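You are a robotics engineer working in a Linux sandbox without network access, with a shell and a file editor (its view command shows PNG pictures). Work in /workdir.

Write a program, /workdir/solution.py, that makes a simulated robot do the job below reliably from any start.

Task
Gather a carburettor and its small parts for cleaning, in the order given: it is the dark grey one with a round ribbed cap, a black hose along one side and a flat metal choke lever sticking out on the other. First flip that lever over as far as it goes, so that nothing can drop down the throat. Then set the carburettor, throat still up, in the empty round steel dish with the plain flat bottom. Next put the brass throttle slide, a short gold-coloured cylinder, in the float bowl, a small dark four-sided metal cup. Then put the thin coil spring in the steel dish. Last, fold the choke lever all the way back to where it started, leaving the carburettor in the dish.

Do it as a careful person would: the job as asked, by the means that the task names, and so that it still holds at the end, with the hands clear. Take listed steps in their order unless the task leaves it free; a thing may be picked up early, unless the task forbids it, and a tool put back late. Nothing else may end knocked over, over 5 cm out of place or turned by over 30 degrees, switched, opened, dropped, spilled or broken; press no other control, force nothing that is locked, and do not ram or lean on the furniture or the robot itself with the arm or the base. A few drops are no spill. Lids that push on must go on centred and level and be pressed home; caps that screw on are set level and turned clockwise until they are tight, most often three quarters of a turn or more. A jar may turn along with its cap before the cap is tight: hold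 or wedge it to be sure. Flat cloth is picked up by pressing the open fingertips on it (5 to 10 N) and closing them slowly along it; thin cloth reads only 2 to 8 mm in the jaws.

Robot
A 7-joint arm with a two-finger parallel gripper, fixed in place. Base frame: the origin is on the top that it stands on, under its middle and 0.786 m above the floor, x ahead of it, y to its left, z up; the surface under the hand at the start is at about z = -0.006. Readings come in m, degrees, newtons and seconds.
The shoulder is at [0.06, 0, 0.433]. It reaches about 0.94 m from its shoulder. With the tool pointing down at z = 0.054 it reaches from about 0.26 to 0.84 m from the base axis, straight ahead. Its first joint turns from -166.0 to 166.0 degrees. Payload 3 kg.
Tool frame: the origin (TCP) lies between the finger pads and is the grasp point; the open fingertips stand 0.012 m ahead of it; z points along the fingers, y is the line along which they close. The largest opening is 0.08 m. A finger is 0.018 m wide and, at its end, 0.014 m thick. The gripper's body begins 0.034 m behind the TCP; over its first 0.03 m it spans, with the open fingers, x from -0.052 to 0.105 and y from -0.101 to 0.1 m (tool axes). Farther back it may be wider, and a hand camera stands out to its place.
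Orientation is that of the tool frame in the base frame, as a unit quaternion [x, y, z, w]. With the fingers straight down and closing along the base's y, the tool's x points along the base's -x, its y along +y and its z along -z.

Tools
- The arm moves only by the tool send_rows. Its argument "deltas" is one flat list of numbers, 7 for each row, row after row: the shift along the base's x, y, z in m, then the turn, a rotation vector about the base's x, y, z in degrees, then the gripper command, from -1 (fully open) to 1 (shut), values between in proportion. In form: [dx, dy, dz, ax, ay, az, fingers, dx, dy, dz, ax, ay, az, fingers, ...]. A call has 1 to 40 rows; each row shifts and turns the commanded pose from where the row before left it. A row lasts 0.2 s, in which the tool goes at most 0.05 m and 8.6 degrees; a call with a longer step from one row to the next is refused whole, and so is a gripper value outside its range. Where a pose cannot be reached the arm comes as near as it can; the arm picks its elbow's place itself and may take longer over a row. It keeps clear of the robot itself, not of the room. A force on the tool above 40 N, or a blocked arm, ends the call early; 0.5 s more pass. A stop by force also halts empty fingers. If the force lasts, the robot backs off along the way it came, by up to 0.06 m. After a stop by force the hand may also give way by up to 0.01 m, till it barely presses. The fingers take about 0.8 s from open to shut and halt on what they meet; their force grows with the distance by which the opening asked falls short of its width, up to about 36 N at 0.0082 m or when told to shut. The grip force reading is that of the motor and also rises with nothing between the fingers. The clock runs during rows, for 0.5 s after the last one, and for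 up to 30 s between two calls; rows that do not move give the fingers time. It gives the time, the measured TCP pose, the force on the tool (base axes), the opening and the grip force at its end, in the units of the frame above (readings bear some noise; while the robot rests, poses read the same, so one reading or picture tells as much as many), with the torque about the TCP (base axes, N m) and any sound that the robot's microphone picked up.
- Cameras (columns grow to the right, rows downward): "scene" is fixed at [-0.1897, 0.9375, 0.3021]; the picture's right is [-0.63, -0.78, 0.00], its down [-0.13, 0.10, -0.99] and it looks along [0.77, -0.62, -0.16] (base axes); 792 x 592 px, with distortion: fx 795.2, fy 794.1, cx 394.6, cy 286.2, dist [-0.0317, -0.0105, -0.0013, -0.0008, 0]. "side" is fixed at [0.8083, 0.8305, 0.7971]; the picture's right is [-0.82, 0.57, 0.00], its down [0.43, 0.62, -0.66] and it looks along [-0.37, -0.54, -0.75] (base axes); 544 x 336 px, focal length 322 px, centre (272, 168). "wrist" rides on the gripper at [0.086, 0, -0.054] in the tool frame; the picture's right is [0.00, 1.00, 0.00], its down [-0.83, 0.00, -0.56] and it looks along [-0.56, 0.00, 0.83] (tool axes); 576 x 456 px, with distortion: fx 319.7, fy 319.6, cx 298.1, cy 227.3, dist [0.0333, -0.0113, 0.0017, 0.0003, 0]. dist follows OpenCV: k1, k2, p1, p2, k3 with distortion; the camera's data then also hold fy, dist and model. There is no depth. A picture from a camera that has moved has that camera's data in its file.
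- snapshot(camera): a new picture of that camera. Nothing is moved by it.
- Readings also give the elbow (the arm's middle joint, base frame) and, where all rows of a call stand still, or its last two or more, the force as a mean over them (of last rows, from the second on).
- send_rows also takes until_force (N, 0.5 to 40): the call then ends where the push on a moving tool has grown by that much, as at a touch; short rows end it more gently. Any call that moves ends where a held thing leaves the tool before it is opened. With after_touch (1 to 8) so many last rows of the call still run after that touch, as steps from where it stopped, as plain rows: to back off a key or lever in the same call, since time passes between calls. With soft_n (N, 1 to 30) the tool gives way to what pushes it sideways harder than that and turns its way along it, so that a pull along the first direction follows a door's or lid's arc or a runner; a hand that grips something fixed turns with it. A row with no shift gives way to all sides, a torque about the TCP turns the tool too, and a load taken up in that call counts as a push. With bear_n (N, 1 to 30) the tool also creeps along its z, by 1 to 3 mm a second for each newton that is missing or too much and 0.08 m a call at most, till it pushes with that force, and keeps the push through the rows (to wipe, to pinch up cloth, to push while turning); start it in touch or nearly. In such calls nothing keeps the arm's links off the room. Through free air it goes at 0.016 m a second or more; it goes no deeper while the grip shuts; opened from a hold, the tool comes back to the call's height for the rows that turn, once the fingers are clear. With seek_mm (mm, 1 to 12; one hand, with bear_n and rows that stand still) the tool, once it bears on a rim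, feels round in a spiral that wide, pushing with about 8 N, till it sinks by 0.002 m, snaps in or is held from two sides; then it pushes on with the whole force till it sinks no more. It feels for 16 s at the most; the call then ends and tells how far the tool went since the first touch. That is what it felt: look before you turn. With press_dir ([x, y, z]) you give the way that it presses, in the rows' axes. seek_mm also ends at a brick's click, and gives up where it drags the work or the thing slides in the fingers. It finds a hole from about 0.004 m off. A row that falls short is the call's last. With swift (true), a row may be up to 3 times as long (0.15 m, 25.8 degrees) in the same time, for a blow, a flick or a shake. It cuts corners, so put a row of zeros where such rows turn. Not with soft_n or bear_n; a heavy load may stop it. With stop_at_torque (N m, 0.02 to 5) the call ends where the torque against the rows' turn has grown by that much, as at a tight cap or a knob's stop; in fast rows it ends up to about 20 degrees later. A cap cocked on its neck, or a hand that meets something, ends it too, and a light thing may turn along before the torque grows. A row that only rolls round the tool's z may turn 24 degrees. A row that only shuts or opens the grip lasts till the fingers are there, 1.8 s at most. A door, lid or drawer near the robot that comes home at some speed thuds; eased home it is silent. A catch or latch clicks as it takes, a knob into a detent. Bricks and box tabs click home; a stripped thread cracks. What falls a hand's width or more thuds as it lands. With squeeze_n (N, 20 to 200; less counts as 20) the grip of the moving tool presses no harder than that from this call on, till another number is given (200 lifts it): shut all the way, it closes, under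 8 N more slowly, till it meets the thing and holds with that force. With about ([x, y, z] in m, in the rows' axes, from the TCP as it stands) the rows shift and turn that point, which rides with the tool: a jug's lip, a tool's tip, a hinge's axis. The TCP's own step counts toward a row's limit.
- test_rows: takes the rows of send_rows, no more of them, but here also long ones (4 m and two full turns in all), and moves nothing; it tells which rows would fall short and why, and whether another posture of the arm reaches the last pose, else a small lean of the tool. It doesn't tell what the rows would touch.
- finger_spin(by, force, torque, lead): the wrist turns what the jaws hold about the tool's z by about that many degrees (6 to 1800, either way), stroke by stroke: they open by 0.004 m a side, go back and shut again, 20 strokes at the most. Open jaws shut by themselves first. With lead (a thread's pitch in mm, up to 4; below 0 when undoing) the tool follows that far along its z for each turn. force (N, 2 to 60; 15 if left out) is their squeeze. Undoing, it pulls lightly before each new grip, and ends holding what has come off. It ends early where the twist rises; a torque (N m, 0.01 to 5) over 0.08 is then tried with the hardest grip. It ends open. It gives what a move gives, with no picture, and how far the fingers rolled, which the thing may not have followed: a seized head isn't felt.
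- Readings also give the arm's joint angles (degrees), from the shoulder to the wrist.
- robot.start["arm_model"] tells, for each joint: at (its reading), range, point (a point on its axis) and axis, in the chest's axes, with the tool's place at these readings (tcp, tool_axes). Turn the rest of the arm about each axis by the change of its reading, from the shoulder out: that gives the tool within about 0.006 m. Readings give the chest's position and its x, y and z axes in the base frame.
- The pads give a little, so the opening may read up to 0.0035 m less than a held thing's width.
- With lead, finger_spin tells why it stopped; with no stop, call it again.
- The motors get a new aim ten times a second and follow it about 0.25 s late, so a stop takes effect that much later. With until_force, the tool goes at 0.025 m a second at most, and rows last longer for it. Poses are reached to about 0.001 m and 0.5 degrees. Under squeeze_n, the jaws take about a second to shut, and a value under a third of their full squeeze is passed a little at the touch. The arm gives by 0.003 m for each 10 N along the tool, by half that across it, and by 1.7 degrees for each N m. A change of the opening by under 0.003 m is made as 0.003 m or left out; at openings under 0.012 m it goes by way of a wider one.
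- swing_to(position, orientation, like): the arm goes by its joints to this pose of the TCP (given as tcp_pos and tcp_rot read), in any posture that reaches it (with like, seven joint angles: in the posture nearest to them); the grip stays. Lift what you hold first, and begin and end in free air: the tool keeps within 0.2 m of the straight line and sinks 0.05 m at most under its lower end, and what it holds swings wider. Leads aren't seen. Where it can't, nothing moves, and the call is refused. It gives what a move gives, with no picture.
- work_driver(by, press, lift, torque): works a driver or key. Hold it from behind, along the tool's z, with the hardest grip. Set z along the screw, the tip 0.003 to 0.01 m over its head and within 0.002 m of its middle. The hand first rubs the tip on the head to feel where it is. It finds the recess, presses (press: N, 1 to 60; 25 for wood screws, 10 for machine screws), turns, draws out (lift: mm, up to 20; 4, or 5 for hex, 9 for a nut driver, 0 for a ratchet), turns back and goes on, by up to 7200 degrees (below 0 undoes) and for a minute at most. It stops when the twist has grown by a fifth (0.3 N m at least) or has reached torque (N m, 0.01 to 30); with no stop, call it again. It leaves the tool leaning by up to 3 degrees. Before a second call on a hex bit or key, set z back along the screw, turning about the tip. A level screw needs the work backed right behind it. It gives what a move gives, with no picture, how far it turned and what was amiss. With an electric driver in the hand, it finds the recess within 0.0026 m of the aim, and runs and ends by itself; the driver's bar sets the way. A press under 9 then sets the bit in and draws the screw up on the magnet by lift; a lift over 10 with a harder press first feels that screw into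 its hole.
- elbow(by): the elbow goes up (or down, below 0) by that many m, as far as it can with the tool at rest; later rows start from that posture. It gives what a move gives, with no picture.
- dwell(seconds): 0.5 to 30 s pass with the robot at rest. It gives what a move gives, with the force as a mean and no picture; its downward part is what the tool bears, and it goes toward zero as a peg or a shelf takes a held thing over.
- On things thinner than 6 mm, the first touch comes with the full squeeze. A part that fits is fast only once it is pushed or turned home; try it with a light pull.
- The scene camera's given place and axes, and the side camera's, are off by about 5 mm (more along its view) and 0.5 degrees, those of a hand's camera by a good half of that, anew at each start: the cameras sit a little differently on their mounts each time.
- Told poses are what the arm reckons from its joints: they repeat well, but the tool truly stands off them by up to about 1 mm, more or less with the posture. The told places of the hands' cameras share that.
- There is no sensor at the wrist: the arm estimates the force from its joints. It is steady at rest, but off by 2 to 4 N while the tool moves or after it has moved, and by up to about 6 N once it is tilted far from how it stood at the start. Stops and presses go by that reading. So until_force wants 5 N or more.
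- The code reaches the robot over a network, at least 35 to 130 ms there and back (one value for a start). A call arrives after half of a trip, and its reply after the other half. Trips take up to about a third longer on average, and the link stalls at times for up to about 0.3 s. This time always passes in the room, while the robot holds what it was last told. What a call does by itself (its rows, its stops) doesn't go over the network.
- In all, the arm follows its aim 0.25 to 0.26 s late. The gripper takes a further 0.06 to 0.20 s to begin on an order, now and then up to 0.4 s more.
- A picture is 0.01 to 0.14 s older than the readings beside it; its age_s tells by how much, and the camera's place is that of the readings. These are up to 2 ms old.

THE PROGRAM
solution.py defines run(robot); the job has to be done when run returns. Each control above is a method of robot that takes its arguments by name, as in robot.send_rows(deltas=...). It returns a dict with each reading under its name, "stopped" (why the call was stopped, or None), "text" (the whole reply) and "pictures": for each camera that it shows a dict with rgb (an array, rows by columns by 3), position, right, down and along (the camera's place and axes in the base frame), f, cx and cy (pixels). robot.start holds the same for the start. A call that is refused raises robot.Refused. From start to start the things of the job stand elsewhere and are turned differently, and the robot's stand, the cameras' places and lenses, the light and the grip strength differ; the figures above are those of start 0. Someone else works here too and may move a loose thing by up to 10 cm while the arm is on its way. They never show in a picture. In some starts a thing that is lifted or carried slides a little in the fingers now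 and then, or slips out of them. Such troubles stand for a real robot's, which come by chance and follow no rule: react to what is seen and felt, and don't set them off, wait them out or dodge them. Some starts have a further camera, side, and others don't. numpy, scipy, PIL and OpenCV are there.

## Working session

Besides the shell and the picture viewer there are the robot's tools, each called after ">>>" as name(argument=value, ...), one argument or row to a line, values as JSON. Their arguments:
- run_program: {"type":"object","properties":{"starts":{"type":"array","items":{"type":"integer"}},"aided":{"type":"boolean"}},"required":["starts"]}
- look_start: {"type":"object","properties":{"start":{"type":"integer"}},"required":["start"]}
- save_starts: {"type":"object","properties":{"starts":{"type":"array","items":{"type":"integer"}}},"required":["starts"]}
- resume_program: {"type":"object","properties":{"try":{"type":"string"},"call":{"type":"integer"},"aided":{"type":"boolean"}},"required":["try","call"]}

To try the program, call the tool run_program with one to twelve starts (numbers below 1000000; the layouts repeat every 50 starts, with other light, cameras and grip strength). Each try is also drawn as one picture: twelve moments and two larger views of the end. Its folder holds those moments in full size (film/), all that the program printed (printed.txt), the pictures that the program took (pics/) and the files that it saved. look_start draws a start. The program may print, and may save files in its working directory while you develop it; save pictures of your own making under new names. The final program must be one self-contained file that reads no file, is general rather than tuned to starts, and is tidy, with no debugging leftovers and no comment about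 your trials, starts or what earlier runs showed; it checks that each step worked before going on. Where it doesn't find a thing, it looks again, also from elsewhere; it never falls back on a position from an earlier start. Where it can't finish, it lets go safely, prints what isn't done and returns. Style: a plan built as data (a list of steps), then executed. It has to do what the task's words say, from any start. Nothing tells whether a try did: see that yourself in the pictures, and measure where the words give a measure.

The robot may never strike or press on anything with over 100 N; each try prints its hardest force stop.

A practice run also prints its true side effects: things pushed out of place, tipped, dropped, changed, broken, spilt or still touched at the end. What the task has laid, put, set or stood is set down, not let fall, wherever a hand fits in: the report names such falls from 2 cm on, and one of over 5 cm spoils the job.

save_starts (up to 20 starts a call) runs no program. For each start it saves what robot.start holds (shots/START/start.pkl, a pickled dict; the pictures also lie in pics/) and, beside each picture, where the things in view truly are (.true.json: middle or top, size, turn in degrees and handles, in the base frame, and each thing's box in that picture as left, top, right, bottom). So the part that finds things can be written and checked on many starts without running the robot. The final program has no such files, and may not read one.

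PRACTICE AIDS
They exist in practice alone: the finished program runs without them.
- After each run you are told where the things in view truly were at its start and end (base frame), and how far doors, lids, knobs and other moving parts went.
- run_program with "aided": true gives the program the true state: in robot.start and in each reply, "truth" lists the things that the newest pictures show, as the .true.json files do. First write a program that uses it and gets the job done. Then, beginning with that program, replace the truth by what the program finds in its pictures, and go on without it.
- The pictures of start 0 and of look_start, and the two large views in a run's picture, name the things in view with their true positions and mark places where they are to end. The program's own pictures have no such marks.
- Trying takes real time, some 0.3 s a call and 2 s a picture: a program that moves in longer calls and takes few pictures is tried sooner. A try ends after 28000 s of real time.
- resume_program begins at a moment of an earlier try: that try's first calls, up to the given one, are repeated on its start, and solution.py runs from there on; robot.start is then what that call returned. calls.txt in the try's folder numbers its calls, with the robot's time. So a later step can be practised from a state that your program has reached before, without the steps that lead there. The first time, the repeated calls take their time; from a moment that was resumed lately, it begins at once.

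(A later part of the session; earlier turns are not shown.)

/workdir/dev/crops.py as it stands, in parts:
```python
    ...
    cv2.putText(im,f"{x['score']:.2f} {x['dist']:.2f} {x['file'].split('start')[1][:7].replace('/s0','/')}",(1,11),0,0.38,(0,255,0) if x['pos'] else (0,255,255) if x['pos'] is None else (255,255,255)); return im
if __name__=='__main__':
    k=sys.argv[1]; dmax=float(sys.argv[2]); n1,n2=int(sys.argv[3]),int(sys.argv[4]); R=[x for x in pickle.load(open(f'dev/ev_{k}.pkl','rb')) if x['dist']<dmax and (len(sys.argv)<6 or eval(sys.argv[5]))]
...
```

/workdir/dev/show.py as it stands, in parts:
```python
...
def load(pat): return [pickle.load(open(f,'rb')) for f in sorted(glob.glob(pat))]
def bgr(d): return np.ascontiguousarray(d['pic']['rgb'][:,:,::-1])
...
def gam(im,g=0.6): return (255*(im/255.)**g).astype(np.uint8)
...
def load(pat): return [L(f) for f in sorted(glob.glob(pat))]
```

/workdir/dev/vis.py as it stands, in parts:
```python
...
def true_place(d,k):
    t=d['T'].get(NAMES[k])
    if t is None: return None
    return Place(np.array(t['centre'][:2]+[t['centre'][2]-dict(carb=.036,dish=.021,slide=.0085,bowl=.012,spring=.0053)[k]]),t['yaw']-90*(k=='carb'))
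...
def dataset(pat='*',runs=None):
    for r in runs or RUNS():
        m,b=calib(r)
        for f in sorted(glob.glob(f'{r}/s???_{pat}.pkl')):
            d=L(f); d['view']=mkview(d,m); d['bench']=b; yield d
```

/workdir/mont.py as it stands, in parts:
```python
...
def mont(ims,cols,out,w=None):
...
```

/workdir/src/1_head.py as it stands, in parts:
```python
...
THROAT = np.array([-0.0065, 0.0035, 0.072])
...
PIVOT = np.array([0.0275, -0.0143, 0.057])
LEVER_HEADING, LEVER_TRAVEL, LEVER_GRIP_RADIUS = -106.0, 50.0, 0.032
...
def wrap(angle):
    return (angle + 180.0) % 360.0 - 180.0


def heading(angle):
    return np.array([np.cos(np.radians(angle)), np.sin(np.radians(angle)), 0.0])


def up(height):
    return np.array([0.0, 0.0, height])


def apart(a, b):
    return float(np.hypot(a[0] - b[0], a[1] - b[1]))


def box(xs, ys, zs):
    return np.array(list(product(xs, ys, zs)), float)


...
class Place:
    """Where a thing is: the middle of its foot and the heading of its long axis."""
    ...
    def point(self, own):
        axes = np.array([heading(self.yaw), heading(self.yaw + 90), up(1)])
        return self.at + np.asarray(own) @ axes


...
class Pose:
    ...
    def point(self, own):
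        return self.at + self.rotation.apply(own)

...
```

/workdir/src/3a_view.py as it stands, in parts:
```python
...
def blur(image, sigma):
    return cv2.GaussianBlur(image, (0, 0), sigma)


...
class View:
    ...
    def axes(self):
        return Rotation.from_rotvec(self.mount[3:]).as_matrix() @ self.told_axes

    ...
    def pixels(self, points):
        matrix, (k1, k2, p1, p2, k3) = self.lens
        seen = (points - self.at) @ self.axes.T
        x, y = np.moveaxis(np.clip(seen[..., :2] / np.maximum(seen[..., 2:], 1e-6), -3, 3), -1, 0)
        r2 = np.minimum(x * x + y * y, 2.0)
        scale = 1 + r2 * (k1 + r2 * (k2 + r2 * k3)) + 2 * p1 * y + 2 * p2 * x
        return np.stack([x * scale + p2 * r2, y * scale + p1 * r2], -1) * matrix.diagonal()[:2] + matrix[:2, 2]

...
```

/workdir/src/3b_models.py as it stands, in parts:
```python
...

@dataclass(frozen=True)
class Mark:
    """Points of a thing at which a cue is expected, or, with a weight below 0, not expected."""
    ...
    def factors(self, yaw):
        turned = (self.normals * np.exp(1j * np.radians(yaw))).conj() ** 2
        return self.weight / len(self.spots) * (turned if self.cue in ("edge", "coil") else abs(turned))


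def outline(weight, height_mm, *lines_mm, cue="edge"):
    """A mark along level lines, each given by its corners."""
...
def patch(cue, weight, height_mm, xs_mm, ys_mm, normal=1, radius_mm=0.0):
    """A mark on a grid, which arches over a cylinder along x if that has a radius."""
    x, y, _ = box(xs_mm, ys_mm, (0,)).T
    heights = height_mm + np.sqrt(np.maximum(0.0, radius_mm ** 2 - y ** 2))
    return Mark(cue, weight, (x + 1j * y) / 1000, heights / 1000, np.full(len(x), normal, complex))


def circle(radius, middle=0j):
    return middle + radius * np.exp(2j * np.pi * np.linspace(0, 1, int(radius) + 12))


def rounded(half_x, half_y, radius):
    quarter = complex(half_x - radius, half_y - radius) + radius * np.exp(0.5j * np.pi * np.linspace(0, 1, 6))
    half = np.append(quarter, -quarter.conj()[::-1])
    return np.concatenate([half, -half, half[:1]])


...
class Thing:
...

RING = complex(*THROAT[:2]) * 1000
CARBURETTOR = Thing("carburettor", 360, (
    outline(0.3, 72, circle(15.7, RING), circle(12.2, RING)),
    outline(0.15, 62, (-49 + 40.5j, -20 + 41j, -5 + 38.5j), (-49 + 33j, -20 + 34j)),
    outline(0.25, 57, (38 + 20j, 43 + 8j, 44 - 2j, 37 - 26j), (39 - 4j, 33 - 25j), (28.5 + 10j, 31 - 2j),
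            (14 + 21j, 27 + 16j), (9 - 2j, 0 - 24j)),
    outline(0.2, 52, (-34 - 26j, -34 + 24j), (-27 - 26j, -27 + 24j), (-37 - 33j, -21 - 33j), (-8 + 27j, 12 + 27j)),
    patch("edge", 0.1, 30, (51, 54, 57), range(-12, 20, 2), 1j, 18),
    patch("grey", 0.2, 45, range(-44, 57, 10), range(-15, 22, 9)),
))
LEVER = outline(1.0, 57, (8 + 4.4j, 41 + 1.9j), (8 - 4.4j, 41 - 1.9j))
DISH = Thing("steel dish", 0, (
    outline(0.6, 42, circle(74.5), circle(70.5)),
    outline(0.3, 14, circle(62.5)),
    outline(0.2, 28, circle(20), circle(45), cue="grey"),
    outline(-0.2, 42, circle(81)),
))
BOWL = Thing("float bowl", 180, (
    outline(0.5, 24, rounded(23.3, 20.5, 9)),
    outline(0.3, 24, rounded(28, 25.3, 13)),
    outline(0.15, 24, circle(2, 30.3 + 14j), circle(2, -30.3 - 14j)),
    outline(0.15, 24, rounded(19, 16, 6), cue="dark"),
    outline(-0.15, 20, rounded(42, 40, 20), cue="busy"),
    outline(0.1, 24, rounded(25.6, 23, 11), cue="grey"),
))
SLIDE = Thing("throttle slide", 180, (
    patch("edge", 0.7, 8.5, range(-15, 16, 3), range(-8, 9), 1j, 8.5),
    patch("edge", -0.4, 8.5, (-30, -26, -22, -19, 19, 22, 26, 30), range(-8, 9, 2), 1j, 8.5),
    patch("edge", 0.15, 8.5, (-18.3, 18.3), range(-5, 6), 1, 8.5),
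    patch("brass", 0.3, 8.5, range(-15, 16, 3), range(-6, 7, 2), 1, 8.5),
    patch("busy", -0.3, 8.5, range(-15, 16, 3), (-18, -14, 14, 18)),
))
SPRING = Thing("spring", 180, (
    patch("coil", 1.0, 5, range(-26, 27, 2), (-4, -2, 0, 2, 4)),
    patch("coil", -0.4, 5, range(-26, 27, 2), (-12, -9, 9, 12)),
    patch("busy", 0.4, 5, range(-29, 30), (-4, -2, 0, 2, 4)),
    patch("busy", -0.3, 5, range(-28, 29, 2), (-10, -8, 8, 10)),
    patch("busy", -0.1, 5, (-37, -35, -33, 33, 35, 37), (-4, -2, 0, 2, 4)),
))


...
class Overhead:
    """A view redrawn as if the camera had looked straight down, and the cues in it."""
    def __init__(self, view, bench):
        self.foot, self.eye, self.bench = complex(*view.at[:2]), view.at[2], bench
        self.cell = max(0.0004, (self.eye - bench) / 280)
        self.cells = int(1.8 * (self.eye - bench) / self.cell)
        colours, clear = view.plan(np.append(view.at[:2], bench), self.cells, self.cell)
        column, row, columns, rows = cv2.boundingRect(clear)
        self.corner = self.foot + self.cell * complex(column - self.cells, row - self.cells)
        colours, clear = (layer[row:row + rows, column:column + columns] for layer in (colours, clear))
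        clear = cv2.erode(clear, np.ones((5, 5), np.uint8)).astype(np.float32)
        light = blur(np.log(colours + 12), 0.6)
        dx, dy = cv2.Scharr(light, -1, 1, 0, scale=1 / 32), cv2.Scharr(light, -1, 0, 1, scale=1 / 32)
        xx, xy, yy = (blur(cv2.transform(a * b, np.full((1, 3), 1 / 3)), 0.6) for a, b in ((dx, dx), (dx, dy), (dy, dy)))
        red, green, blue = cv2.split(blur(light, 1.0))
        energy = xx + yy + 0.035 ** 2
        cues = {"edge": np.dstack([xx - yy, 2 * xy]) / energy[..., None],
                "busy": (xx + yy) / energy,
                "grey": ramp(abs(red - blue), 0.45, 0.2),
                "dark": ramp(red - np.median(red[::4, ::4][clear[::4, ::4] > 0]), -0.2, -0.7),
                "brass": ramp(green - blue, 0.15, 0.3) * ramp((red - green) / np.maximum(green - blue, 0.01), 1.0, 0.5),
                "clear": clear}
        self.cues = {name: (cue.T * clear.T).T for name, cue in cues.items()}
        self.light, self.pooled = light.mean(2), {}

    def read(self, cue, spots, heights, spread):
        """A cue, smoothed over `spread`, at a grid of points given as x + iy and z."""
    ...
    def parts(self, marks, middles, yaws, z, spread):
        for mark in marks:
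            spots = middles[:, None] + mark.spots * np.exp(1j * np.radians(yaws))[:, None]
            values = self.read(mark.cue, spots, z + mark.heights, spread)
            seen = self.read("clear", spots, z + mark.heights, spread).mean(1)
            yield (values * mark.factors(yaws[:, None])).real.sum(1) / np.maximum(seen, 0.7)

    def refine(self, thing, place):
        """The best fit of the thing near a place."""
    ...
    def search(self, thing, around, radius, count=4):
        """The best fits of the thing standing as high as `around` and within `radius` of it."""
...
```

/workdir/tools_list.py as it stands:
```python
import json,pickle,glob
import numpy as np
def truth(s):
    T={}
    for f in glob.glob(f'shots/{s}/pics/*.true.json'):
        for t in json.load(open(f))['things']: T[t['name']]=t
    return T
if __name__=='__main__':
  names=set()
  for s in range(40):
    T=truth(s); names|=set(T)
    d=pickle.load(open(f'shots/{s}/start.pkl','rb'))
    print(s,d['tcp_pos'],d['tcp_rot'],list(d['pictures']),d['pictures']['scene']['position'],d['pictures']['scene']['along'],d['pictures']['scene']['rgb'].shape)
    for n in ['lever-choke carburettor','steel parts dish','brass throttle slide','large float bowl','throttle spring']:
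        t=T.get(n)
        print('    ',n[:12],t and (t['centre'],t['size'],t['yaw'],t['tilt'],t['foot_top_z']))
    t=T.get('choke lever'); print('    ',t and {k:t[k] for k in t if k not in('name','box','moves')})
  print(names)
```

View /workdir/v/a.png

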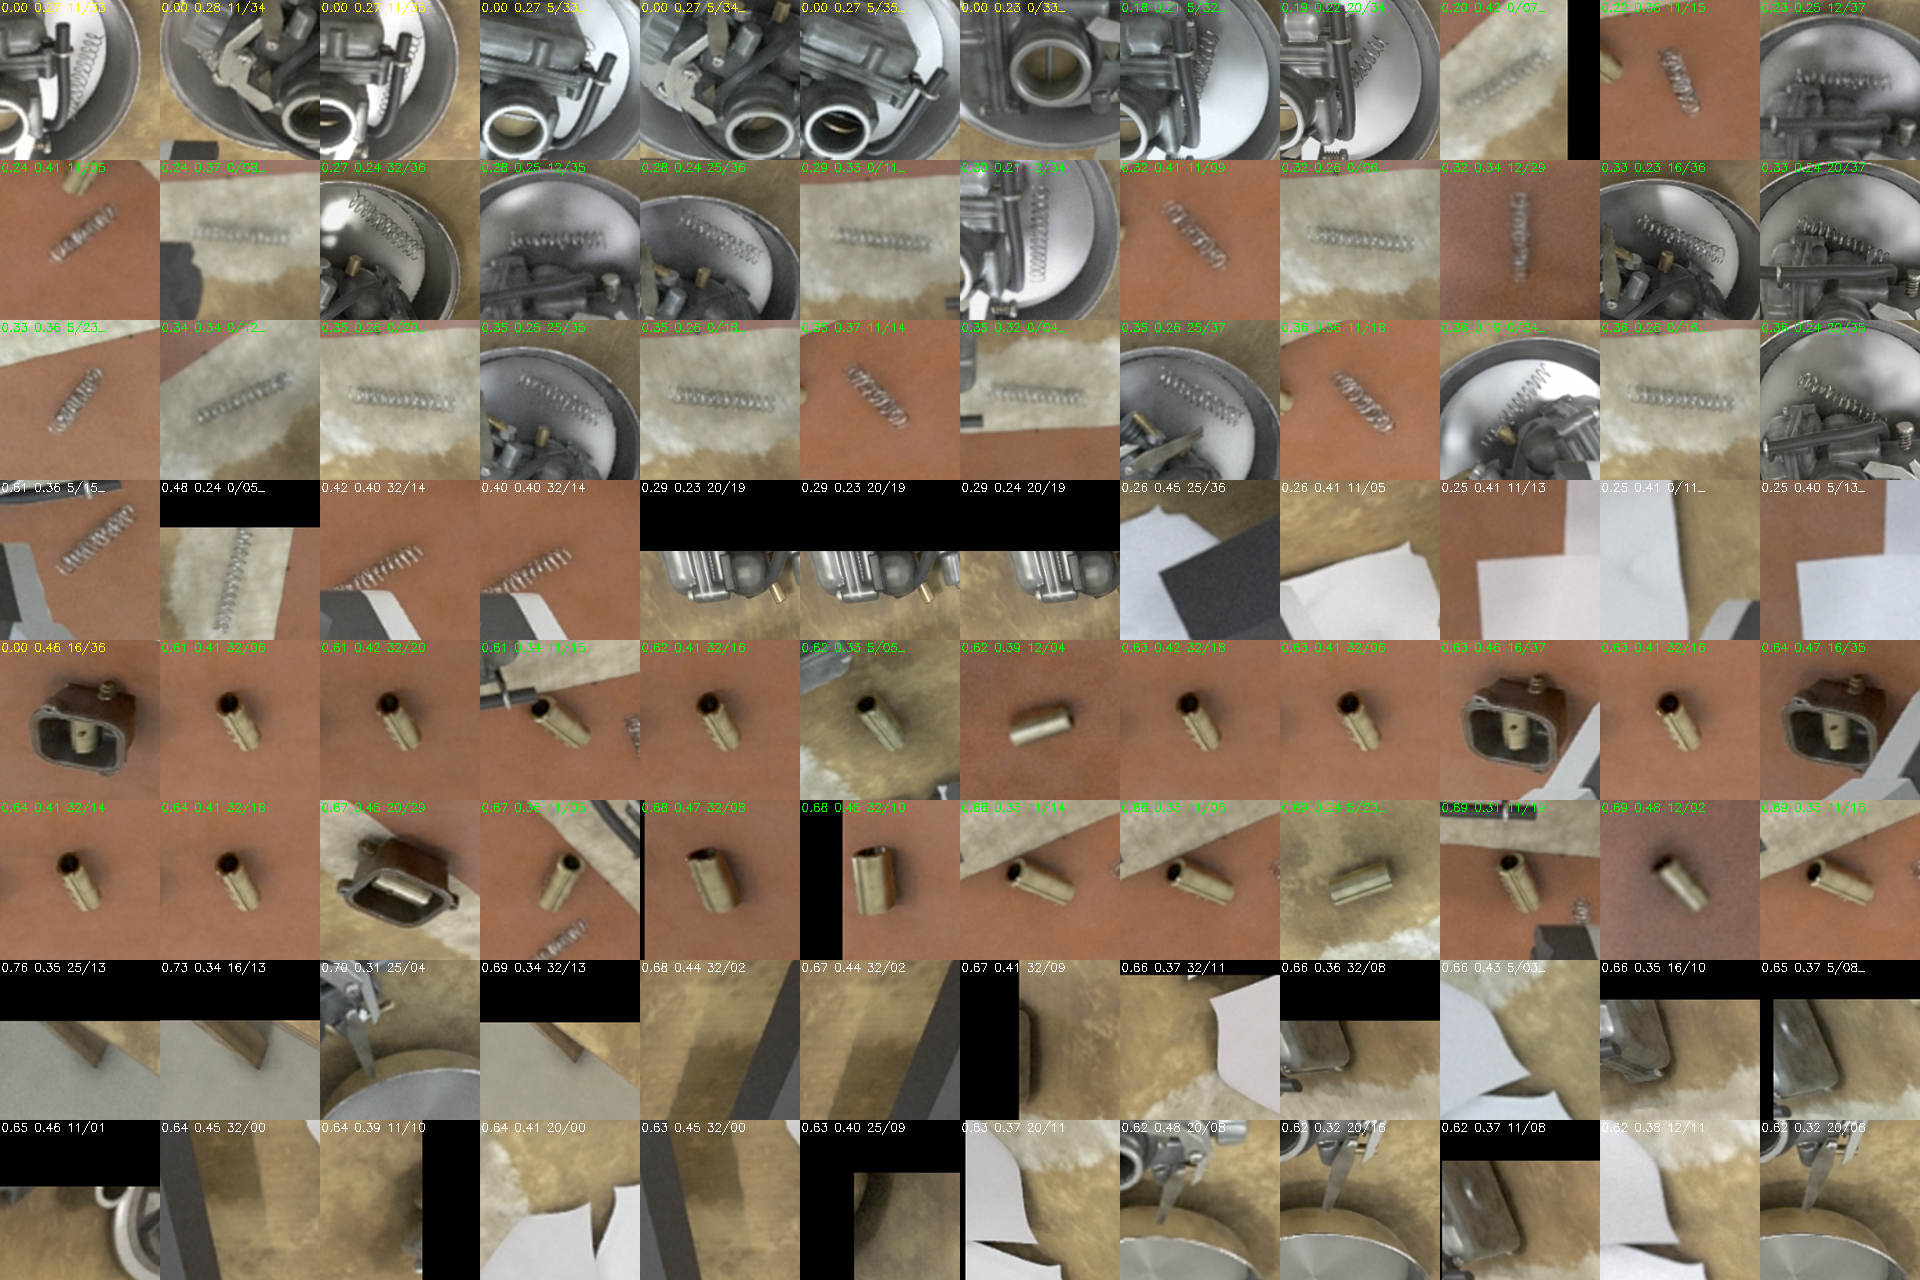

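```bash
cd /workdir && python3 - <<'E'
def sub(f,a,b):
    s=open(f).read(); assert a in s,(f,a); open(f,'w').write(s.replace(a,b))
f='src/3b_models.py'
sub(f,'''    patch("busy", 0.4, 5, range(-29, 30), (-4, -2, 0, 2, 4)),
    patch("busy", -0.3, 5, range(-28, 29, 2), (-10, -8, 8, 10)),
''','''    patch("edge", 0.2, 5, range(-29, 30), (-3, -1, 1, 3)),
    patch("busy", 0.3, 5, range(-29, 30), (-4, -2, 0, 2, 4)),
    patch("busy", -0.2, 5, range(-28, 29, 2), (-10, -8, 8, 10)),
''')
sub(f,'''    patch("busy", -0.3, 8.5, range(-15, 16, 3), (-18, -14, 14, 18)),
''','''    patch("busy", -0.3, 8.5, range(-15, 16, 3), (-18, -14, 14, 18)),
    patch("gleam", 0.2, 8.5, range(-16, 17, 2), range(-4, 5, 2), 1, 8.5),
    outline(-0.3, 8.5, rounded(22, 11, 4), cue="gleam"),
    outline(-0.3, 4, rounded(33, 22, 15), cue="busy"),
''')
sub(f,'''                "clear": clear}''','''                "gleam": np.tanh((green - blur(green, 0.008 / self.cell)) / 0.25),
                "clear": clear}''')
sub(f,'''            yield (values * mark.factors(yaws[:, None])).real.sum(1) / np.maximum(seen, 0.7)''',
'''            doubt = 0.5 * min(0.0, mark.weight) * (1 - seen)
            yield (values * mark.factors(yaws[:, None])).real.sum(1) / np.maximum(seen, 0.7) + doubt''')
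E
cat > dev/lr.py <<'E'
import sys,pickle,numpy as np
from scipy.optimize import minimize
for k in sys.argv[1].split(','):
    R=[x for x in pickle.load(open(f'dev/ev_{k}.pkl','rb')) if x['pos'] is not None and x['dist']<float(sys.argv[2]) and (x['pos'] and x['vis']>0.9 and not x['raised'] or x['e']>0.04)]
    X=np.array([x['f'] for x in R]); y=np.array([1 if x['pos'] else -1 for x in R])
    w=minimize(lambda w:np.logaddexp(0,-y*(X@w[1:]+w[0])).sum()+0.02*(w[1:]**2).sum(),np.zeros(X.shape[1]+1)).x
    n=abs(w[1:]).max(); s=X@w[1:]/n
    print(k,'w',(w[1:]/n).round(2),'pos',np.percentile(s[y>0],[0,5,50]).round(2),'neg',np.sort(s[y<0])[-1:-12:-5].round(2)); 
    s0=np.array([x['score'] for x in R]); print('  now: pos',np.percentile(s0[y>0],[0,5,50]).round(2),'neg',np.sort(s0[y<0])[-1:-12:-5].round(2),'\n  pos mean',X[y>0].mean(0).round(2),'sd',X[y>0].std(0).round(2),'hard neg',X[y<0][np.argsort(-s0[y<0])[:40]].mean(0).round(2))
E
python3 dev/ev.py spring,slide; python3 dev/lr.py spring,slide,bowl 0.45;python3 dev/lr.py carb,dish 0.7
```

```text
spring <0.29: n=46 miss=9 score [0.22 0.26 0.45] neg top [0.3  0.27 0.26] err [1.7 3.2 4.9] yaw [0.7 2.6 6. ] bias [-0.4  0.5] 0.5
spring <0.42: n=31 miss=2 score [0.18 0.21 0.42] neg top [0.35 0.26 0.24] err [3.1 7.  7.9] yaw [0.7 4.8 5.3] bias [-0.9  0.7] -0.0
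spring <0.7: n=10 miss=7 score [0.22 0.22 0.39] neg top [0.3  0.23 0.22] err [2.5 5.3 5.9] yaw [ 1.2  7.1 10.7] bias [-0.5  0.6] -0.9
slide <0.29: n=37 miss=0 score [0.85 0.89 1.03] neg top [0.58 0.48 0.44] err [0.8 2.8 3.4] yaw [0.7 2.6 3. ] bias [0.2 0.1] -0.3
slide <0.42: n=42 miss=0 score [0.71 0.74 0.9 ] neg top [0.61 0.46 0.45] err [1.4 2.9 4.1] yaw [1.  2.3 3. ] bias [0.9 0. ] -0.7
slide <0.7: n=22 miss=2 score [0.49 0.52 0.83] neg top [0.55 0.52 0.48] err [2.4 5.3 5.5] yaw [ 2.   4.  11.3] bias [0.3 0.2] 0.1
90 s
spring w [ 1.   -0.11 -0.46  0.8  -0.86  0.06] pos [0.3  0.41 0.62] neg [0.24 0.13 0.1 ]
  now: pos [0.18 0.23 0.54] neg [0.3  0.27 0.26] 
  pos mean [0.32 0.   0.28 0.83 0.3  0.27] sd [0.14 0.03 0.24 0.08 0.08 0.12] hard neg [0.1  0.03 0.57 0.81 0.77 0.44]
slide w [ 1.   -0.01  0.24  0.42 -0.08  0.6  -0.25 -0.44] pos [1.3  1.38 1.58] neg [1.03 0.87 0.82]
  now: pos [0.71 0.75 0.98] neg [0.61 0.54 0.5 ] 
  pos mean [ 0.74 -0.12  0.42  0.82  0.35  0.7  -0.39  0.17] sd [0.08 0.14 0.18 0.16 0.12 0.11 0.14 0.08] hard neg [ 0.27 -0.3   0.4   0.73  0.36  0.32 -0.2   0.41]
bowl w [ 1.    0.65  0.86  0.46 -0.75 -0.18] pos [1.41 1.47 1.8 ] neg [0.95 0.87 0.8 ]
  now: pos [0.72 0.78 0.84] neg [0.65 0.61 0.59] 
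  pos mean [0.84 0.59 0.47 0.95 0.23 0.67] sd [0.05 0.07 0.1  0.08 0.08 0.15] hard neg [0.6  0.47 0.09 0.76 0.59 0.99]
carb w [0.97 0.32 0.11 1.   0.41 0.38] pos [1.62 1.9  2.25] neg [1.5  1.35 1.3 ]
  now: pos [0.56 0.73 0.85] neg [0.61 0.57 0.56] 
  pos mean [0.87 0.65 0.58 0.59 0.41 0.95] sd [0.04 0.18 0.13 0.09 0.19 0.03] hard neg [0.62 0.31 0.44 0.15 0.06 0.85]
dish w [ 1.    0.47  0.11 -0.02] pos [0.9  0.91 1.03] neg [0.62 0.54 0.52]
  now: pos [0.66 0.68 0.74] neg [0.49 0.43 0.42] 
  pos mean [0.68 0.61 0.99 0.08] sd [0.06 0.16 0.02 0.08] hard neg [0.26 0.27 0.95 0.09]
```

```bash
cd /workdir && python3 - <<'E'
s=open('src/3b_models.py').read()
i=s.index('RING = '); j=s.index('@dataclass(frozen=True)\nclass Sighting')
s=s[:i]+'''RING = complex(*THROAT[:2]) * 1000
CARBURETTOR = Thing("carburettor", 360, (
    outline(0.5, 72, circle(15.7, RING), circle(12.2, RING)),
    outline(0.2, 62, (-49 + 40.5j, -20 + 41j, -5 + 38.5j), (-49 + 33j, -20 + 34j)),
    outline(0.3, 57, (38 + 20j, 43 + 8j, 44 - 2j, 37 - 26j), (39 - 4j, 33 - 25j), (28.5 + 10j, 31 - 2j),
            (14 + 21j, 27 + 16j), (9 - 2j, 0 - 24j)),
    outline(0.45, 52, (-34 - 26j, -34 + 24j), (-27 - 26j, -27 + 24j), (-37 - 33j, -21 - 33j), (-8 + 27j, 12 + 27j)),
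    patch("edge", 0.2, 30, (51, 54, 57), range(-12, 20, 2), 1j, 18),
    patch("grey", 0.2, 45, range(-44, 57, 10), range(-15, 22, 9)),
))
LEVER = outline(1.0, 57, (8 + 4.4j, 41 + 1.9j), (8 - 4.4j, 41 - 1.9j))
DISH = Thing("steel dish", 0, (
    outline(1.4, 42, circle(74.5), circle(70.5)),
    outline(0.65, 14, circle(62.5)),
    outline(0.2, 28, circle(20), circle(45), cue="grey"),
    outline(-0.3, 42, circle(81)),
))
BOWL = Thing("float bowl", 180, (
    outline(0.8, 24, rounded(23.3, 20.5, 9)),
    outline(0.5, 24, rounded(28, 25.3, 13)),
    outline(0.55, 24, circle(2, 30.3 + 14.3j), circle(2, -30.3 - 14.3j)),
    outline(0.3, 24, rounded(19, 16, 6), cue="dark"),
    outline(-0.5, 20, rounded(42, 40, 20), cue="busy"),
))
SLIDE = Thing("throttle slide", 180, (
    patch("edge", 0.95, 8.5, range(-15, 16, 3), range(-8, 9), 1j, 8.5),
    patch("edge", -0.25, 8.5, (-30, -26, -22, -19, 19, 22, 26, 30), range(-8, 9, 2), 1j, 8.5),
    patch("edge", 0.22, 8.5, (-18.3, 18.3), range(-5, 6), 1, 8.5),
    patch("brass", 0.38, 8.5, range(-15, 16, 3), range(-6, 7, 2), 1, 8.5),
    patch("gleam", 0.42, 8.5, range(-16, 17, 2), range(-4, 5, 2), 1, 8.5),
    outline(-0.32, 8.5, rounded(22, 11, 4), cue="gleam"),
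    outline(-0.5, 4, rounded(33, 21, 15), cue="busy"),
))
SPRING = Thing("spring", 180, (
    patch("coil", 3.2, 5, range(-26, 27, 2), (-4, -2, 0, 2, 4)),
    patch("coil", -0.6, 5, range(-26, 27, 2), (-12, -9, 9, 12)),
    patch("edge", 0.3, 5, range(-29, 30), (-3, -1, 1, 3)),
    patch("busy", 1.4, 5, range(-29, 30), (-4, -2, 0, 2, 4)),
    patch("busy", -1.2, 5, range(-28, 29, 2), (-10, -8, 8, 10)),
    patch("busy", -0.3, 5, (-37, -35, -33, 33, 35, 37), (-4, -2, 0, 2, 4)),
))


'''+s[j:]
open('src/3b_models.py','w').write(s)
E
python3 dev/ev.py carb,dish,bowl,slide,spring | cut -c1-140; cat > dev/lev.py <<'E'
import sys; sys.path.insert(0,'/workdir/dev')
from vis import *
for k,f in (('dish',lambda x:x['held'] and 'carb' in x['held']),('dish',lambda x:x['carb_in'] and not x['held'] and x['vis']>.8),('bowl',lambda x:x['tag']=='confirm_bowl'),('slide',lambda x:x['raised'] and x['dist']<.36)):
    print(k,sorted([(round(float(x['score']),2)) for x in pickle.load(open(f'dev/ev_{k}.pkl','rb')) if x['pos'] and f(x)])[:12],sorted([round(1e3*x['e'],1) for x in pickle.load(open(f'dev/ev_{k}.pkl','rb')) if x['pos'] and f(x)])[-4:])
E=[];DS=[]
for d in dataset('*carburettor'):
    if d['held']: continue
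    tp=true_place(d,'carb'); o=Overhead(d['view'],d['bench']); ind=tp.at[2]-d['bench']>0.006
    S=[o.search(CARBURETTOR,np.append(tp.at[:2],d['bench']+z),0.03,1)[0] for z in (0,0.014)]; s=S[int(ind)]; DS.append(s.score-S[1-ind].score)
    A=np.arange(-10,61,0.5); pv=s.place.point(PIVOT)
    sc=sum(o.parts([LEVER],np.full(len(A),complex(*pv[:2])),s.place.yaw+LEVER_HEADING+A,s.place.at[2],0.0006)); a=d['T']['choke lever']['now']
    E.append((a,ind,A[sc.argmax()]-a,sc.max(),sc[abs(A-a)>16].max()))
E=np.array(E); print('level margin',np.percentile(DS,[0,5,50]).round(2))
for a in(0,1):
  for i in (0,1):
    x=E[((E[:,0]>25)==a)&(E[:,1]==i)]; print(a,i,len(x),x[:,2].mean().round(1),x[:,2].std().round(1),x[:,2].min(),x[:,2].max(),x[:,3].min().round(2),(x[:,3]-x[:,4]).min().round(2))
from tools_list import truth
print(sorted(round(apart(truth(s)['steel parts dish']['centre'],[0.06,0]),2) for s in range(40)))
E
python3 dev/lev.py
```

```text
carb <0.29: n=121 miss=0 score [0.81 1.15 1.25] neg top [0.66 0.62 0.54] err [1.  2.3 3.3] yaw [0.7 2.  2.9] bias [-0.   0.4] 0.4
carb <0.42: n=23 miss=0 score [0.85 0.97 1.41] neg top [0.78 0.65 0.62] err [1.1 3.2 3.4] yaw [0.7 3.2 4.3] bias [0.  0.3] -0.4
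carb <0.7: n=18 miss=0 score [0.85 1.03 1.15] neg top [0.84 0.79 0.78] err [1.  3.7 4.7] yaw [1.6 3.9 5.6] bias [ 0.8 -0.3] -0.1
dish <0.29: n=44 miss=0 score [1.27 1.28 1.43] neg top [0.58 0.52 0.48] err [1.4 2.5 3.4] yaw [0. 0. 0.] bias [-0.1 -0. ] 0.0
dish <0.42: n=11 miss=0 score [1.34 1.35 1.6 ] neg top [0.73 0.57 0.55] err [3.  4.  4.1] yaw [0. 0. 0.] bias [-1.5  0.4] 0.0
dish <0.7: n=8 miss=0 score [1.39 1.4  1.56] neg top [0.82 0.74 0.69] err [2.2 3.9 4.2] yaw [0. 0. 0.] bias [-0.7  0.9] 0.0
bowl <0.29: n=24 miss=0 score [1.26 1.3  1.49] neg top [0.77 0.7  0.68] err [0.8 1.3 1.3] yaw [0.3 1.  1.4] bias [-0.2 -0.5] 0.2
bowl <0.42: n=28 miss=0 score [1.15 1.18 1.35] neg top [0.79 0.72 0.7 ] err [1.4 3.7 3.7] yaw [0.4 1.3 1.3] bias [-0.6 -0.6] 0.3
bowl <0.7: n=34 miss=0 score [0.76 1.04 1.22] neg top [0.86 0.73 0.63] err [1.4 3.2 5.9] yaw [ 0.5  3.2 11.7] bias [-0.7  0.3] -0.4
slide <0.29: n=37 miss=0 score [1.33 1.38 1.52] neg top [0.9  0.84 0.76] err [0.8 2.8 3.4] yaw [0.7 2.1 2.4] bias [0.2 0.1] -0.2
slide <0.42: n=42 miss=0 score [1.13 1.19 1.36] neg top [0.83 0.75 0.74] err [1.5 3.2 4.1] yaw [1.  2.4 3.3] bias [0.9 0.1] -0.7
slide <0.7: n=22 miss=2 score [0.96 0.96 1.33] neg top [0.9  0.8  0.77] err [2.4 5.1 5.2] yaw [1.7 4.2 8.3] bias [0.2 0.2] -0.0
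spring <0.29: n=48 miss=7 score [0.45 0.77 1.48] neg top [0.69 0.63 0.61] err [1.7 4.7 8.8] yaw [0.8 2.5 5. ] bias [-0.3  0.5] 0.3
spring <0.42: n=33 miss=0 score [0.54 0.68 1.47] neg top [1.06 0.68 0.63] err [3.3 7.2 8.8] yaw [ 1.   4.8 11.3] bias [-1.3  0.6] -0.3
spring <0.7: n=13 miss=4 score [0.64 0.67 1.19] neg top [1.03 0.77 0.74] err [3.3 6.4 7. ] yaw [ 1.4 10.2 10.3] bias [-0.2  0.5] -1.5
154 s
dish [0.43, 0.45, 0.46, 0.46, 0.47, 0.47, 0.79, 0.81, 0.83] [1.4, 1.5, 2.2, 2.6]
dish [1.28, 1.28, 1.3, 1.31, 1.34, 1.34, 1.34, 1.36, 1.36, 1.36, 1.37, 1.37] [2.3, 2.5, 2.6, 2.7]
bowl [0.65, 0.89, 0.99, 1.14, 1.22, 1.24, 1.25, 1.26, 1.3] [1.0, 1.0, 1.9, 4.0]
slide [1.17, 1.28, 1.41, 1.42, 1.43, 1.45, 1.45, 1.46, 1.5, 1.61] [1.2, 1.6, 2.2, 3.0]
level margin [0.03 0.07 0.36]
0 0 18 0.0 0.6 -1.5 1.0 0.58 0.48
0 1 7 0.2 0.9 -1.0 1.5 0.66 0.55
1 0 27 0.9 3.0 -4.0 5.5 0.46 0.32
1 1 23 -3.1 3.6 -10.399999999999999 1.5 0.3 0.05
[0.31, 0.32, 0.33, 0.33, 0.34, 0.34, 0.34, 0.34, 0.34, 0.34, 0.35, 0.36, 0.37, 0.37, 0.37, 0.37, 0.38, 0.41, 0.42, 0.42, 0.42, 0.42, 0.43, 0.43, 0.43, 0.44, 0.44, 0.45, 0.51, 0.64, 0.64, 0.64, 0.66, 0.66, 0.67, 0.69, 0.69, 0.73, 0.74, 0.76]
```

```bash
cd /workdir && cat > dev/lev2.py <<'E'
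import sys; sys.path.insert(0,'/workdir/dev')
from vis import *
def overlay(d,marks_places,at,half=0.075,w=380):
    v=d['view']; u=v.pixels(at); r=half*320/((at-v.at)@v.axes[2]); k=w/2/r
    im=cv2.warpAffine(gam(bgr(d),0.75),np.array([[k,0,w/2-k*u[0]],[0,k,w/2-k*u[1]]]),(w,w),flags=cv2.INTER_CUBIC)
    for marks,pl,col in marks_places:
        for m in marks:
            for p in (v.pixels(pl.point(np.c_[m.spots.real,m.spots.imag,m.heights]))-u)*k+w/2: cv2.circle(im,tuple(np.round(p).astype(int)),1,col,-1)
    return im
if __name__=='__main__':
  ims=[]
  for d in dataset('*carburettor'):
    a=d['T']['choke lever']['now']
    if d['held'] or a<25: continue
    tp=true_place(d,'carb'); o=Overhead(d['view'],d['bench']); ind=tp.at[2]-d['bench']>0.006
    s=o.search(CARBURETTOR,np.append(tp.at[:2],d['bench']+0.014*ind),0.03,1)[0]
    A=np.arange(-10,61,0.5); pv=s.place.point(PIVOT)
    sc=sum(o.parts([LEVER],np.full(len(A),complex(*pv[:2])),s.place.yaw+LEVER_HEADING+A,s.place.at[2],0.0006)); e=A[sc.argmax()]-a
    im=overlay(d,[(CARBURETTOR.marks[:4],s.place,(0,255,0)),([LEVER],Place(pv-up(.057),s.place.yaw+LEVER_HEADING+a),(0,0,255))],s.place.point([.01,-.01,.055]))
    cv2.putText(im,f"{e:.1f} dy{wrap(s.place.yaw-tp.yaw):.1f} {d['file'][9:22]}",(2,14),0,0.5,(255,255,255)); ims.append((e,im))
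  ims.sort(key=lambda x:x[0]); mont([i for _,i in ims[:5]+ims[-5:]],5,'v/a.png')
E
python3 dev/lev2.py
```

```text
(no output)
```

View /workdir/v/a.png

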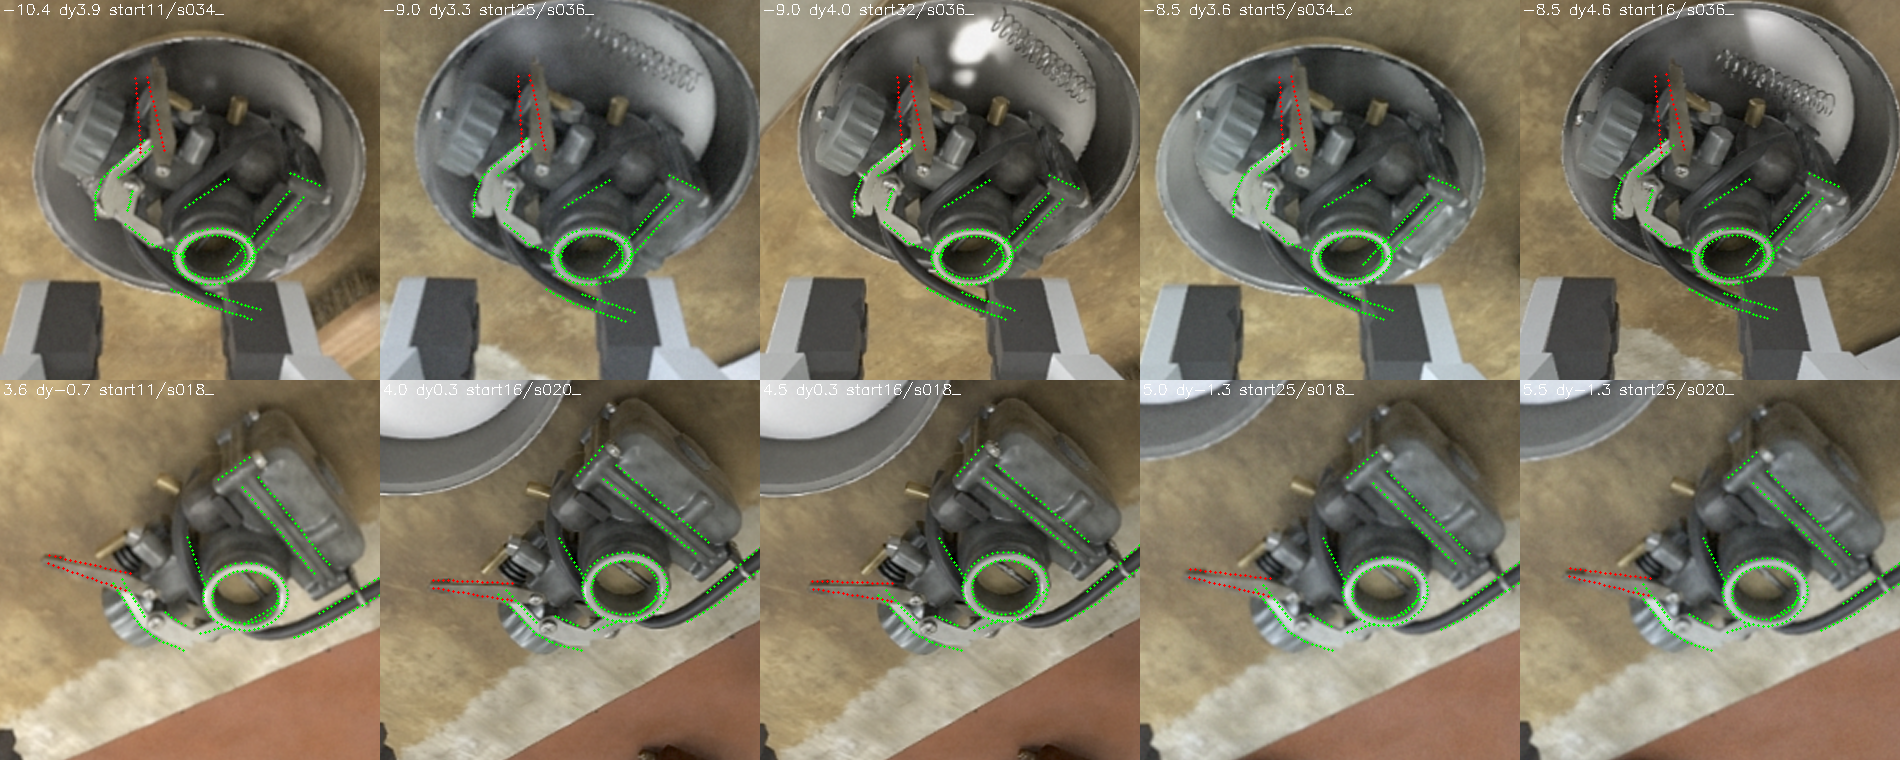

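```bash
cd /workdir && cat > dev/geo.py <<'E'
import sys; sys.path.insert(0,'/workdir/dev')
from vis import *
V=[]
for d in dataset():
    tp=true_place(d,'carb')
    if d['held'] or tp is None: continue
    v=d['view']; rel=v.at-tp.point([0,0,.055])
    if np.linalg.norm(rel)>0.3: continue
    u=v.pixels(tp.point(box((-.05,.05),(-.04,.04),(.055,))))
    if u.min()<0 or u[:,0].max()>575 or u[:,1].max()>340: continue
    o=Overhead(v,d['bench']); o.read('edge',np.zeros((1,1),complex),0,0.0004);o.read('edge',np.zeros((1,1),complex),0,0.0006);o.read('clear',np.zeros((1,1),complex),0,0.0006); o.cues={}; o.light=None
    az=wrap(np.degrees(np.arctan2(rel[1],rel[0]))-tp.yaw); b=int((az+180)//60) if np.hypot(*rel[:2])>0.3*rel[2] else 6
    V.append([o,Place(np.append(tp.at[:2],d['bench']+0.014*(tp.at[2]-d['bench']>0.006)),tp.yaw),b]); V[-1].append(V[-1][1])
cnt=np.bincount([v[2] for v in V]); W=np.array([1/max(cnt[v[2]],6) for v in V]); W/=W.sum(); print(cnt)
LINES=[(-49+40.5j,-20+41j,62),(-20+41j,-5+38.5j,62),(-49+33j,-20+34j,62),(38+20j,43+8j,57),(43+8j,44-2j,57),(44-2j,37-26j,57),(39-4j,33-25j,57),(28.5+10j,31-2j,58),(14+21j,27+16j,58),(12+26j,30+20j,58),(31+19j,38+6j,58),(9-2j,-24j,57),
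 (-34-26j,-34+24j,52),(-27-26j,-27+24j,52),(-30.5-26j,-30.5+24j,52),(-37-33j,-21-33j,52),(-8+27j,12+27j,52),(-50-22j,-50+24j,45),(-47+10j,-38+10j,53),(-47+5j,-38+5j,53)]
RINGS=[(RING,15.7,72),(RING,12.2,72)]
def sc(spots,hs,nrm):  # K x M
    return sum(w*(o.read('edge',complex(*p.at[:2])+spots/1e3*np.exp(1j*np.radians(p.yaw)),p.at[2]+hs/1e3,0.0004)*(nrm*np.exp(1j*np.radians(p.yaw))).conj()**2).real.mean(1) for (o,p,_,_),w in zip(V,W))
for it in range(4):
    k=1 if it==0 else 0.5; S=[]
    for i,(a,b,h) in enumerate(LINES):
        n=1j*(b-a)/abs(b-a); G=box(np.arange(-2,2.1,.5)*k,np.arange(-2,2.1,.5)*k,np.arange(-4,4.1,1)*k); t=np.linspace(.05,.95,12)
        s=sc((a+n*G[:,:1])*(1-t)+(b+n*G[:,1:2])*t,h+G[:,2:],n); g=G[s.argmax()]; LINES[i]=(a+n*g[0],b+n*g[1],h+g[2]); S.append(s.max())
    for i,(c,r,h) in enumerate(RINGS):
        G=np.array(list(product(np.arange(-1,1.1,.5)*k,np.arange(-1,1.1,.5)*k,np.arange(-1,1.1,.5)*k,np.arange(-3,3.1,1)*k))); n=np.exp(2j*np.pi*np.arange(30)/30)
        s=sc(c+G[:,:1]+1j*G[:,1:2]+(r+G[:,2:3])*n,h+G[:,3:],n); g=G[s.argmax()]; RINGS[i]=(c+g[0]+1j*g[1],r+g[2],h+g[3]); S.append(s.max())
    T=Thing('c',360,tuple([outline(abs(b-a)/100,h,(a,b)) for a,b,h in LINES]+[outline(r*.06,h,circle(r,c)) for c,r,h in RINGS]))
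    E=[]
    for v in V:
        v[1]=v[0].refine(T,v[3]).place; dl=v[1].at-v[3].at; E.append([1e3*dl@heading(v[3].yaw),1e3*dl@heading(v[3].yaw+90),v[1].yaw-v[3].yaw])
    E=np.array(E); m=W@E; print(it,m.round(2),E.std(0).round(2),abs(E).max(0).round(1))
    for v in V: v[1]=Place(v[1].point([-m[0]/1e3,-m[1]/1e3,0]),v[1].yaw-m[2])
for x,s in zip(LINES+RINGS,S): print(np.round(x[0],1),np.round(x[1],1),x[2],round(s,2))
print([E[[v[2]==b for v in V]].mean(0).round(1).tolist() for b in range(7)])
E
python3 dev/geo.py
```

```text
[34 17 14  8 23 12  5]
0 [ 0.08 -0.17 -0.1 ] [0.79 0.63 0.59] [2.5 1.8 1.6]
1 [0.07 0.02 0.03] [0.76 0.6  0.58] [2.3 1.6 2.3]
2 [0.04 0.02 0.04] [0.76 0.6  0.58] [2.3 1.6 2.3]
3 [0.04 0.04 0.03] [0.76 0.62 0.56] [2.2 1.6 2. ]
(-49.1+41j) (-19.9+40.5j) 62.0 0.66
(-20.5+38j) (-5.4+36.3j) 59.0 0.85
(-49.1+35.7j) (-20.1+36.7j) 58.0 0.61
(36.6+19.5j) (42.5+7.8j) 56.0 0.72
(41.5+7.9j) (43.8-2j) 56.5 0.84
(43.8-1.9j) (36.8-25.9j) 56.5 0.77
(38.5-3.9j) (33.2-25.1j) 57.0 0.72
(27.8+9.9j) (30.5-2.1j) 59.5 0.88
(14.4+21.9j) (27.8+18.1j) 59.5 0.76
(11.1+23.4j) (29.2+17.6j) 59.0 0.71
(31.7+19.3j) (39.6+6.8j) 61.0 0.46
(11.8-3.1j) (2.3-24.9j) 53.5 0.59
(-33.8-26j) (-31.3+24j) 51.5 0.61
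(-27-26j) (-27.2+24j) 55.0 0.78
(-27-26j) (-27.2+24j) 55.0 0.78
(-37-32.8j) (-21-32j) 54.5 0.7
(-8+27.2j) (12+26.8j) 54.0 0.68
(-49.7-22j) (-49.8+24j) 49.0 0.63
(-47.1+10.5j) (-37.5+9.4j) 53.5 0.6
(-47+6j) (-38+7.2j) 54.0 0.6
(-7.8+3.5j) 14.2 71.5 0.89
(-6.2+4.2j) 13.0 71.5 0.93
[[-0.0, -0.2, 0.0], [-0.0, -0.0, -0.2], [-0.5, 0.0, 0.8], [-0.2, -0.0, 0.0], [0.3, 0.3, 0.1], [0.2, -0.0, -0.2], [0.5, 0.1, -0.3]]
```

```bash
cd /workdir && python3 - <<'E'
s=open('src/3b_models.py').read()
i=s.index('    outline(0.5, 72,'); j=s.index('    patch("edge", 0.2, 30')
s=s[:i]+'''    outline(0.48, 71.5, circle(15.3, RING), circle(12.2, RING)),
    outline(0.06, 62, (-49 + 41j, -20 + 40.5j)),
    outline(0.12, 58.5, (-49 + 35.7j, -20 + 37.2j, -5 + 36.3j)),
    outline(0.18, 56.5, (36.6 + 19.5j, 42 + 8j, 43.8 - 2j, 36.8 - 26j), (38.5 - 4j, 33.2 - 25j)),
    outline(0.1, 59.5, (27.8 + 10j, 30.5 - 2j), (11 + 23.4j, 29 + 17.7j)),
    outline(0.28, 54.5, (-27 - 26j, -27.2 + 24j), (-37 - 32.8j, -21 - 32j), (-8 + 27.2j, 12 + 26.8j)),
    outline(0.16, 50, (-33 - 26j, -33 + 24j), (-49.7 - 22j, -49.7 + 24j)),
'''+s[j:]
s=s.replace('patch("edge", 0.2, 30','patch("edge", 0.15, 30')
open('src/3b_models.py','w').write(s)
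E
sed -i 's/^THROAT = .*/THROAT = np.array([-0.0068, 0.0037, 0.072])/' src/1_head.py
python3 - <<'E'
src=open('/workdir/dev/geo.py').read(); src=src[:src.index('LINES=')].replace("V[-1].append(V[-1][1])","V[-1].append(V[-1][1]); o.a=d['T']['choke lever']['now']"); exec(src)
E=[]
for v in V:
    s=v[0].refine(CARBURETTOR,v[3]); v[1]=s.place; dl=v[1].at-v[3].at; E.append([1e3*dl@heading(v[3].yaw),1e3*dl@heading(v[3].yaw+90),v[1].yaw-v[3].yaw,s.score])
E=np.array(E); print((W@E).round(2),E.std(0).round(2),abs(E).max(0).round(1),E[:,3].min())
t=np.linspace(0,1,16)
for sgn in (1,-1):
    G=box(np.arange(2,7,.5),np.arange(0,4,.5),np.arange(54,62,.5)); sp=(10+sgn*1j*G[:,:1])*(1-t)+(40+sgn*1j*G[:,1:2])*t
    s=0
    for (o,p,_,_),w in zip(V,W):
        r=np.exp(1j*np.radians(p.yaw+LEVER_HEADING+o.a)); s=s+w*(o.read('edge',complex(*p.point(PIVOT)[:2])+sp*r/1e3,p.at[2]+G[:,2:]/1e3,0.0004)*(1j*r).conj()**2).real.mean(1)
    print(sgn,G[s.argmax()],s.max()); g=G[s.argmax()]
    if sgn==1: g1=g
LV=[outline(.5,g1[2],(10+1j*g1[0],40+1j*g1[1])),outline(.5,g[2],(10-1j*g[0],40-1j*g[1]))]; A=np.arange(-10,61,0.5); E=[]
for o,p,b,_ in V:
    sc=sum(o.parts(LV,np.full(len(A),complex(*p.point(PIVOT)[:2])),p.yaw+LEVER_HEADING+A,p.at[2],0.0006)); E.append((o.a>25,b,A[sc.argmax()]-o.a))
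E=np.array(E)
for a in (0,1): print([(len(x),float(x.min().round(1)),float(x.max().round(1))) for b in range(7) for x in [E[(E[:,0]==a)&(E[:,1]==b),2]] if len(x)])
E
```

```text
[34 17 14  8 23 12  5]Traceback (most recent call last):
  File "<stdin>", line 4, in <module>
  File "src/3b_models.py", line 175, in refine
    scores = sum(self.parts(thing.marks, x + 1j * y, yaw, place.at[2], 0.0006))
  File "src/3b_models.py", line 164, in parts
    values = self.read(mark.cue, spots, z + mark.heights, spread)
  File "src/3b_models.py", line 155, in read
    self.pooled[cue, spread] = blur(self.cues[cue], spread / self.cell)
                                    ~~~~~~~~~^^^^^
KeyError: 'grey'
```

```bash
cd /workdir && cat > dev/geo2.py <<'E'
src=open('/workdir/dev/geo.py').read(); src=src[:src.index('LINES=')].replace("V[-1].append(V[-1][1])","V[-1].append(V[-1][1]); o.a=d['T']['choke lever']['now']").replace("o.cues={}","o.read('grey',np.zeros((1,1),complex),0,0.0006);o.cues={}"); exec(src)
E=[]
for v in V:
    s=v[0].refine(CARBURETTOR,v[3]); v[1]=s.place; dl=v[1].at-v[3].at; E.append([1e3*dl@heading(v[3].yaw),1e3*dl@heading(v[3].yaw+90),v[1].yaw-v[3].yaw,s.score])
E=np.array(E); print((W@E).round(2),E.std(0).round(2),abs(E).max(0).round(1),E[:,3].min())
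t=np.linspace(0,1,16)
for sgn in (1,-1):
    G=box(np.arange(2,7,.5),np.arange(0,4,.5),np.arange(54,62,.5)); sp=(10+sgn*1j*G[:,:1])*(1-t)+(40+sgn*1j*G[:,1:2])*t
    s=0
    for (o,p,_,_),w in zip(V,W):
        r=np.exp(1j*np.radians(p.yaw+LEVER_HEADING+o.a)); s=s+w*(o.read('edge',complex(*p.point(PIVOT)[:2])+sp*r/1e3,p.at[2]+G[:,2:]/1e3,0.0004)*(1j*r).conj()**2).real.mean(1)
    print(sgn,G[s.argmax()],s.max()); g=G[s.argmax()]
    if sgn==1: g1=g
LV=[outline(.5,g1[2],(10+1j*g1[0],40+1j*g1[1])),outline(.5,g[2],(10-1j*g[0],40-1j*g[1]))]; A=np.arange(-10,61,0.5); E=[]
for o,p,b,_ in V:
    sc=sum(o.parts(LV,np.full(len(A),complex(*p.point(PIVOT)[:2])),p.yaw+LEVER_HEADING+A,p.at[2],0.0006)); E.append((o.a>25,b,A[sc.argmax()]-o.a))
E=np.array(E)
for a in (0,1): print([(len(x),float(x.min().round(1)),float(x.max().round(1))) for b in range(7) for x in [E[(E[:,0]==a)&(E[:,1]==b),2]] if len(x)])
E
python3 dev/geo2.py
```

```text
[34 17 14  8 23 12  5]
[0.14 0.08 0.05 1.3 ] [0.78 0.73 0.61 0.05] [2.3 1.6 1.7 1.5] 1.1483768587077554
1 [ 4.   2.  58.5] 0.5807481836885892
-1 [ 4.5  2.  59. ] 0.6760660021556751
[(17, -1.5, 0.0), (9, -0.5, 0.5), (8, 1.0, 1.5), (8, -1.0, 1.0), (8, -1.5, 0.0), (3, -1.0, -0.5), (5, -1.5, 1.0)]
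[(17, -0.5, 2.0), (8, -0.5, 2.0), (6, -0.5, 2.5), (15, -3.5, -0.5), (9, -3.0, 2.0)]
```

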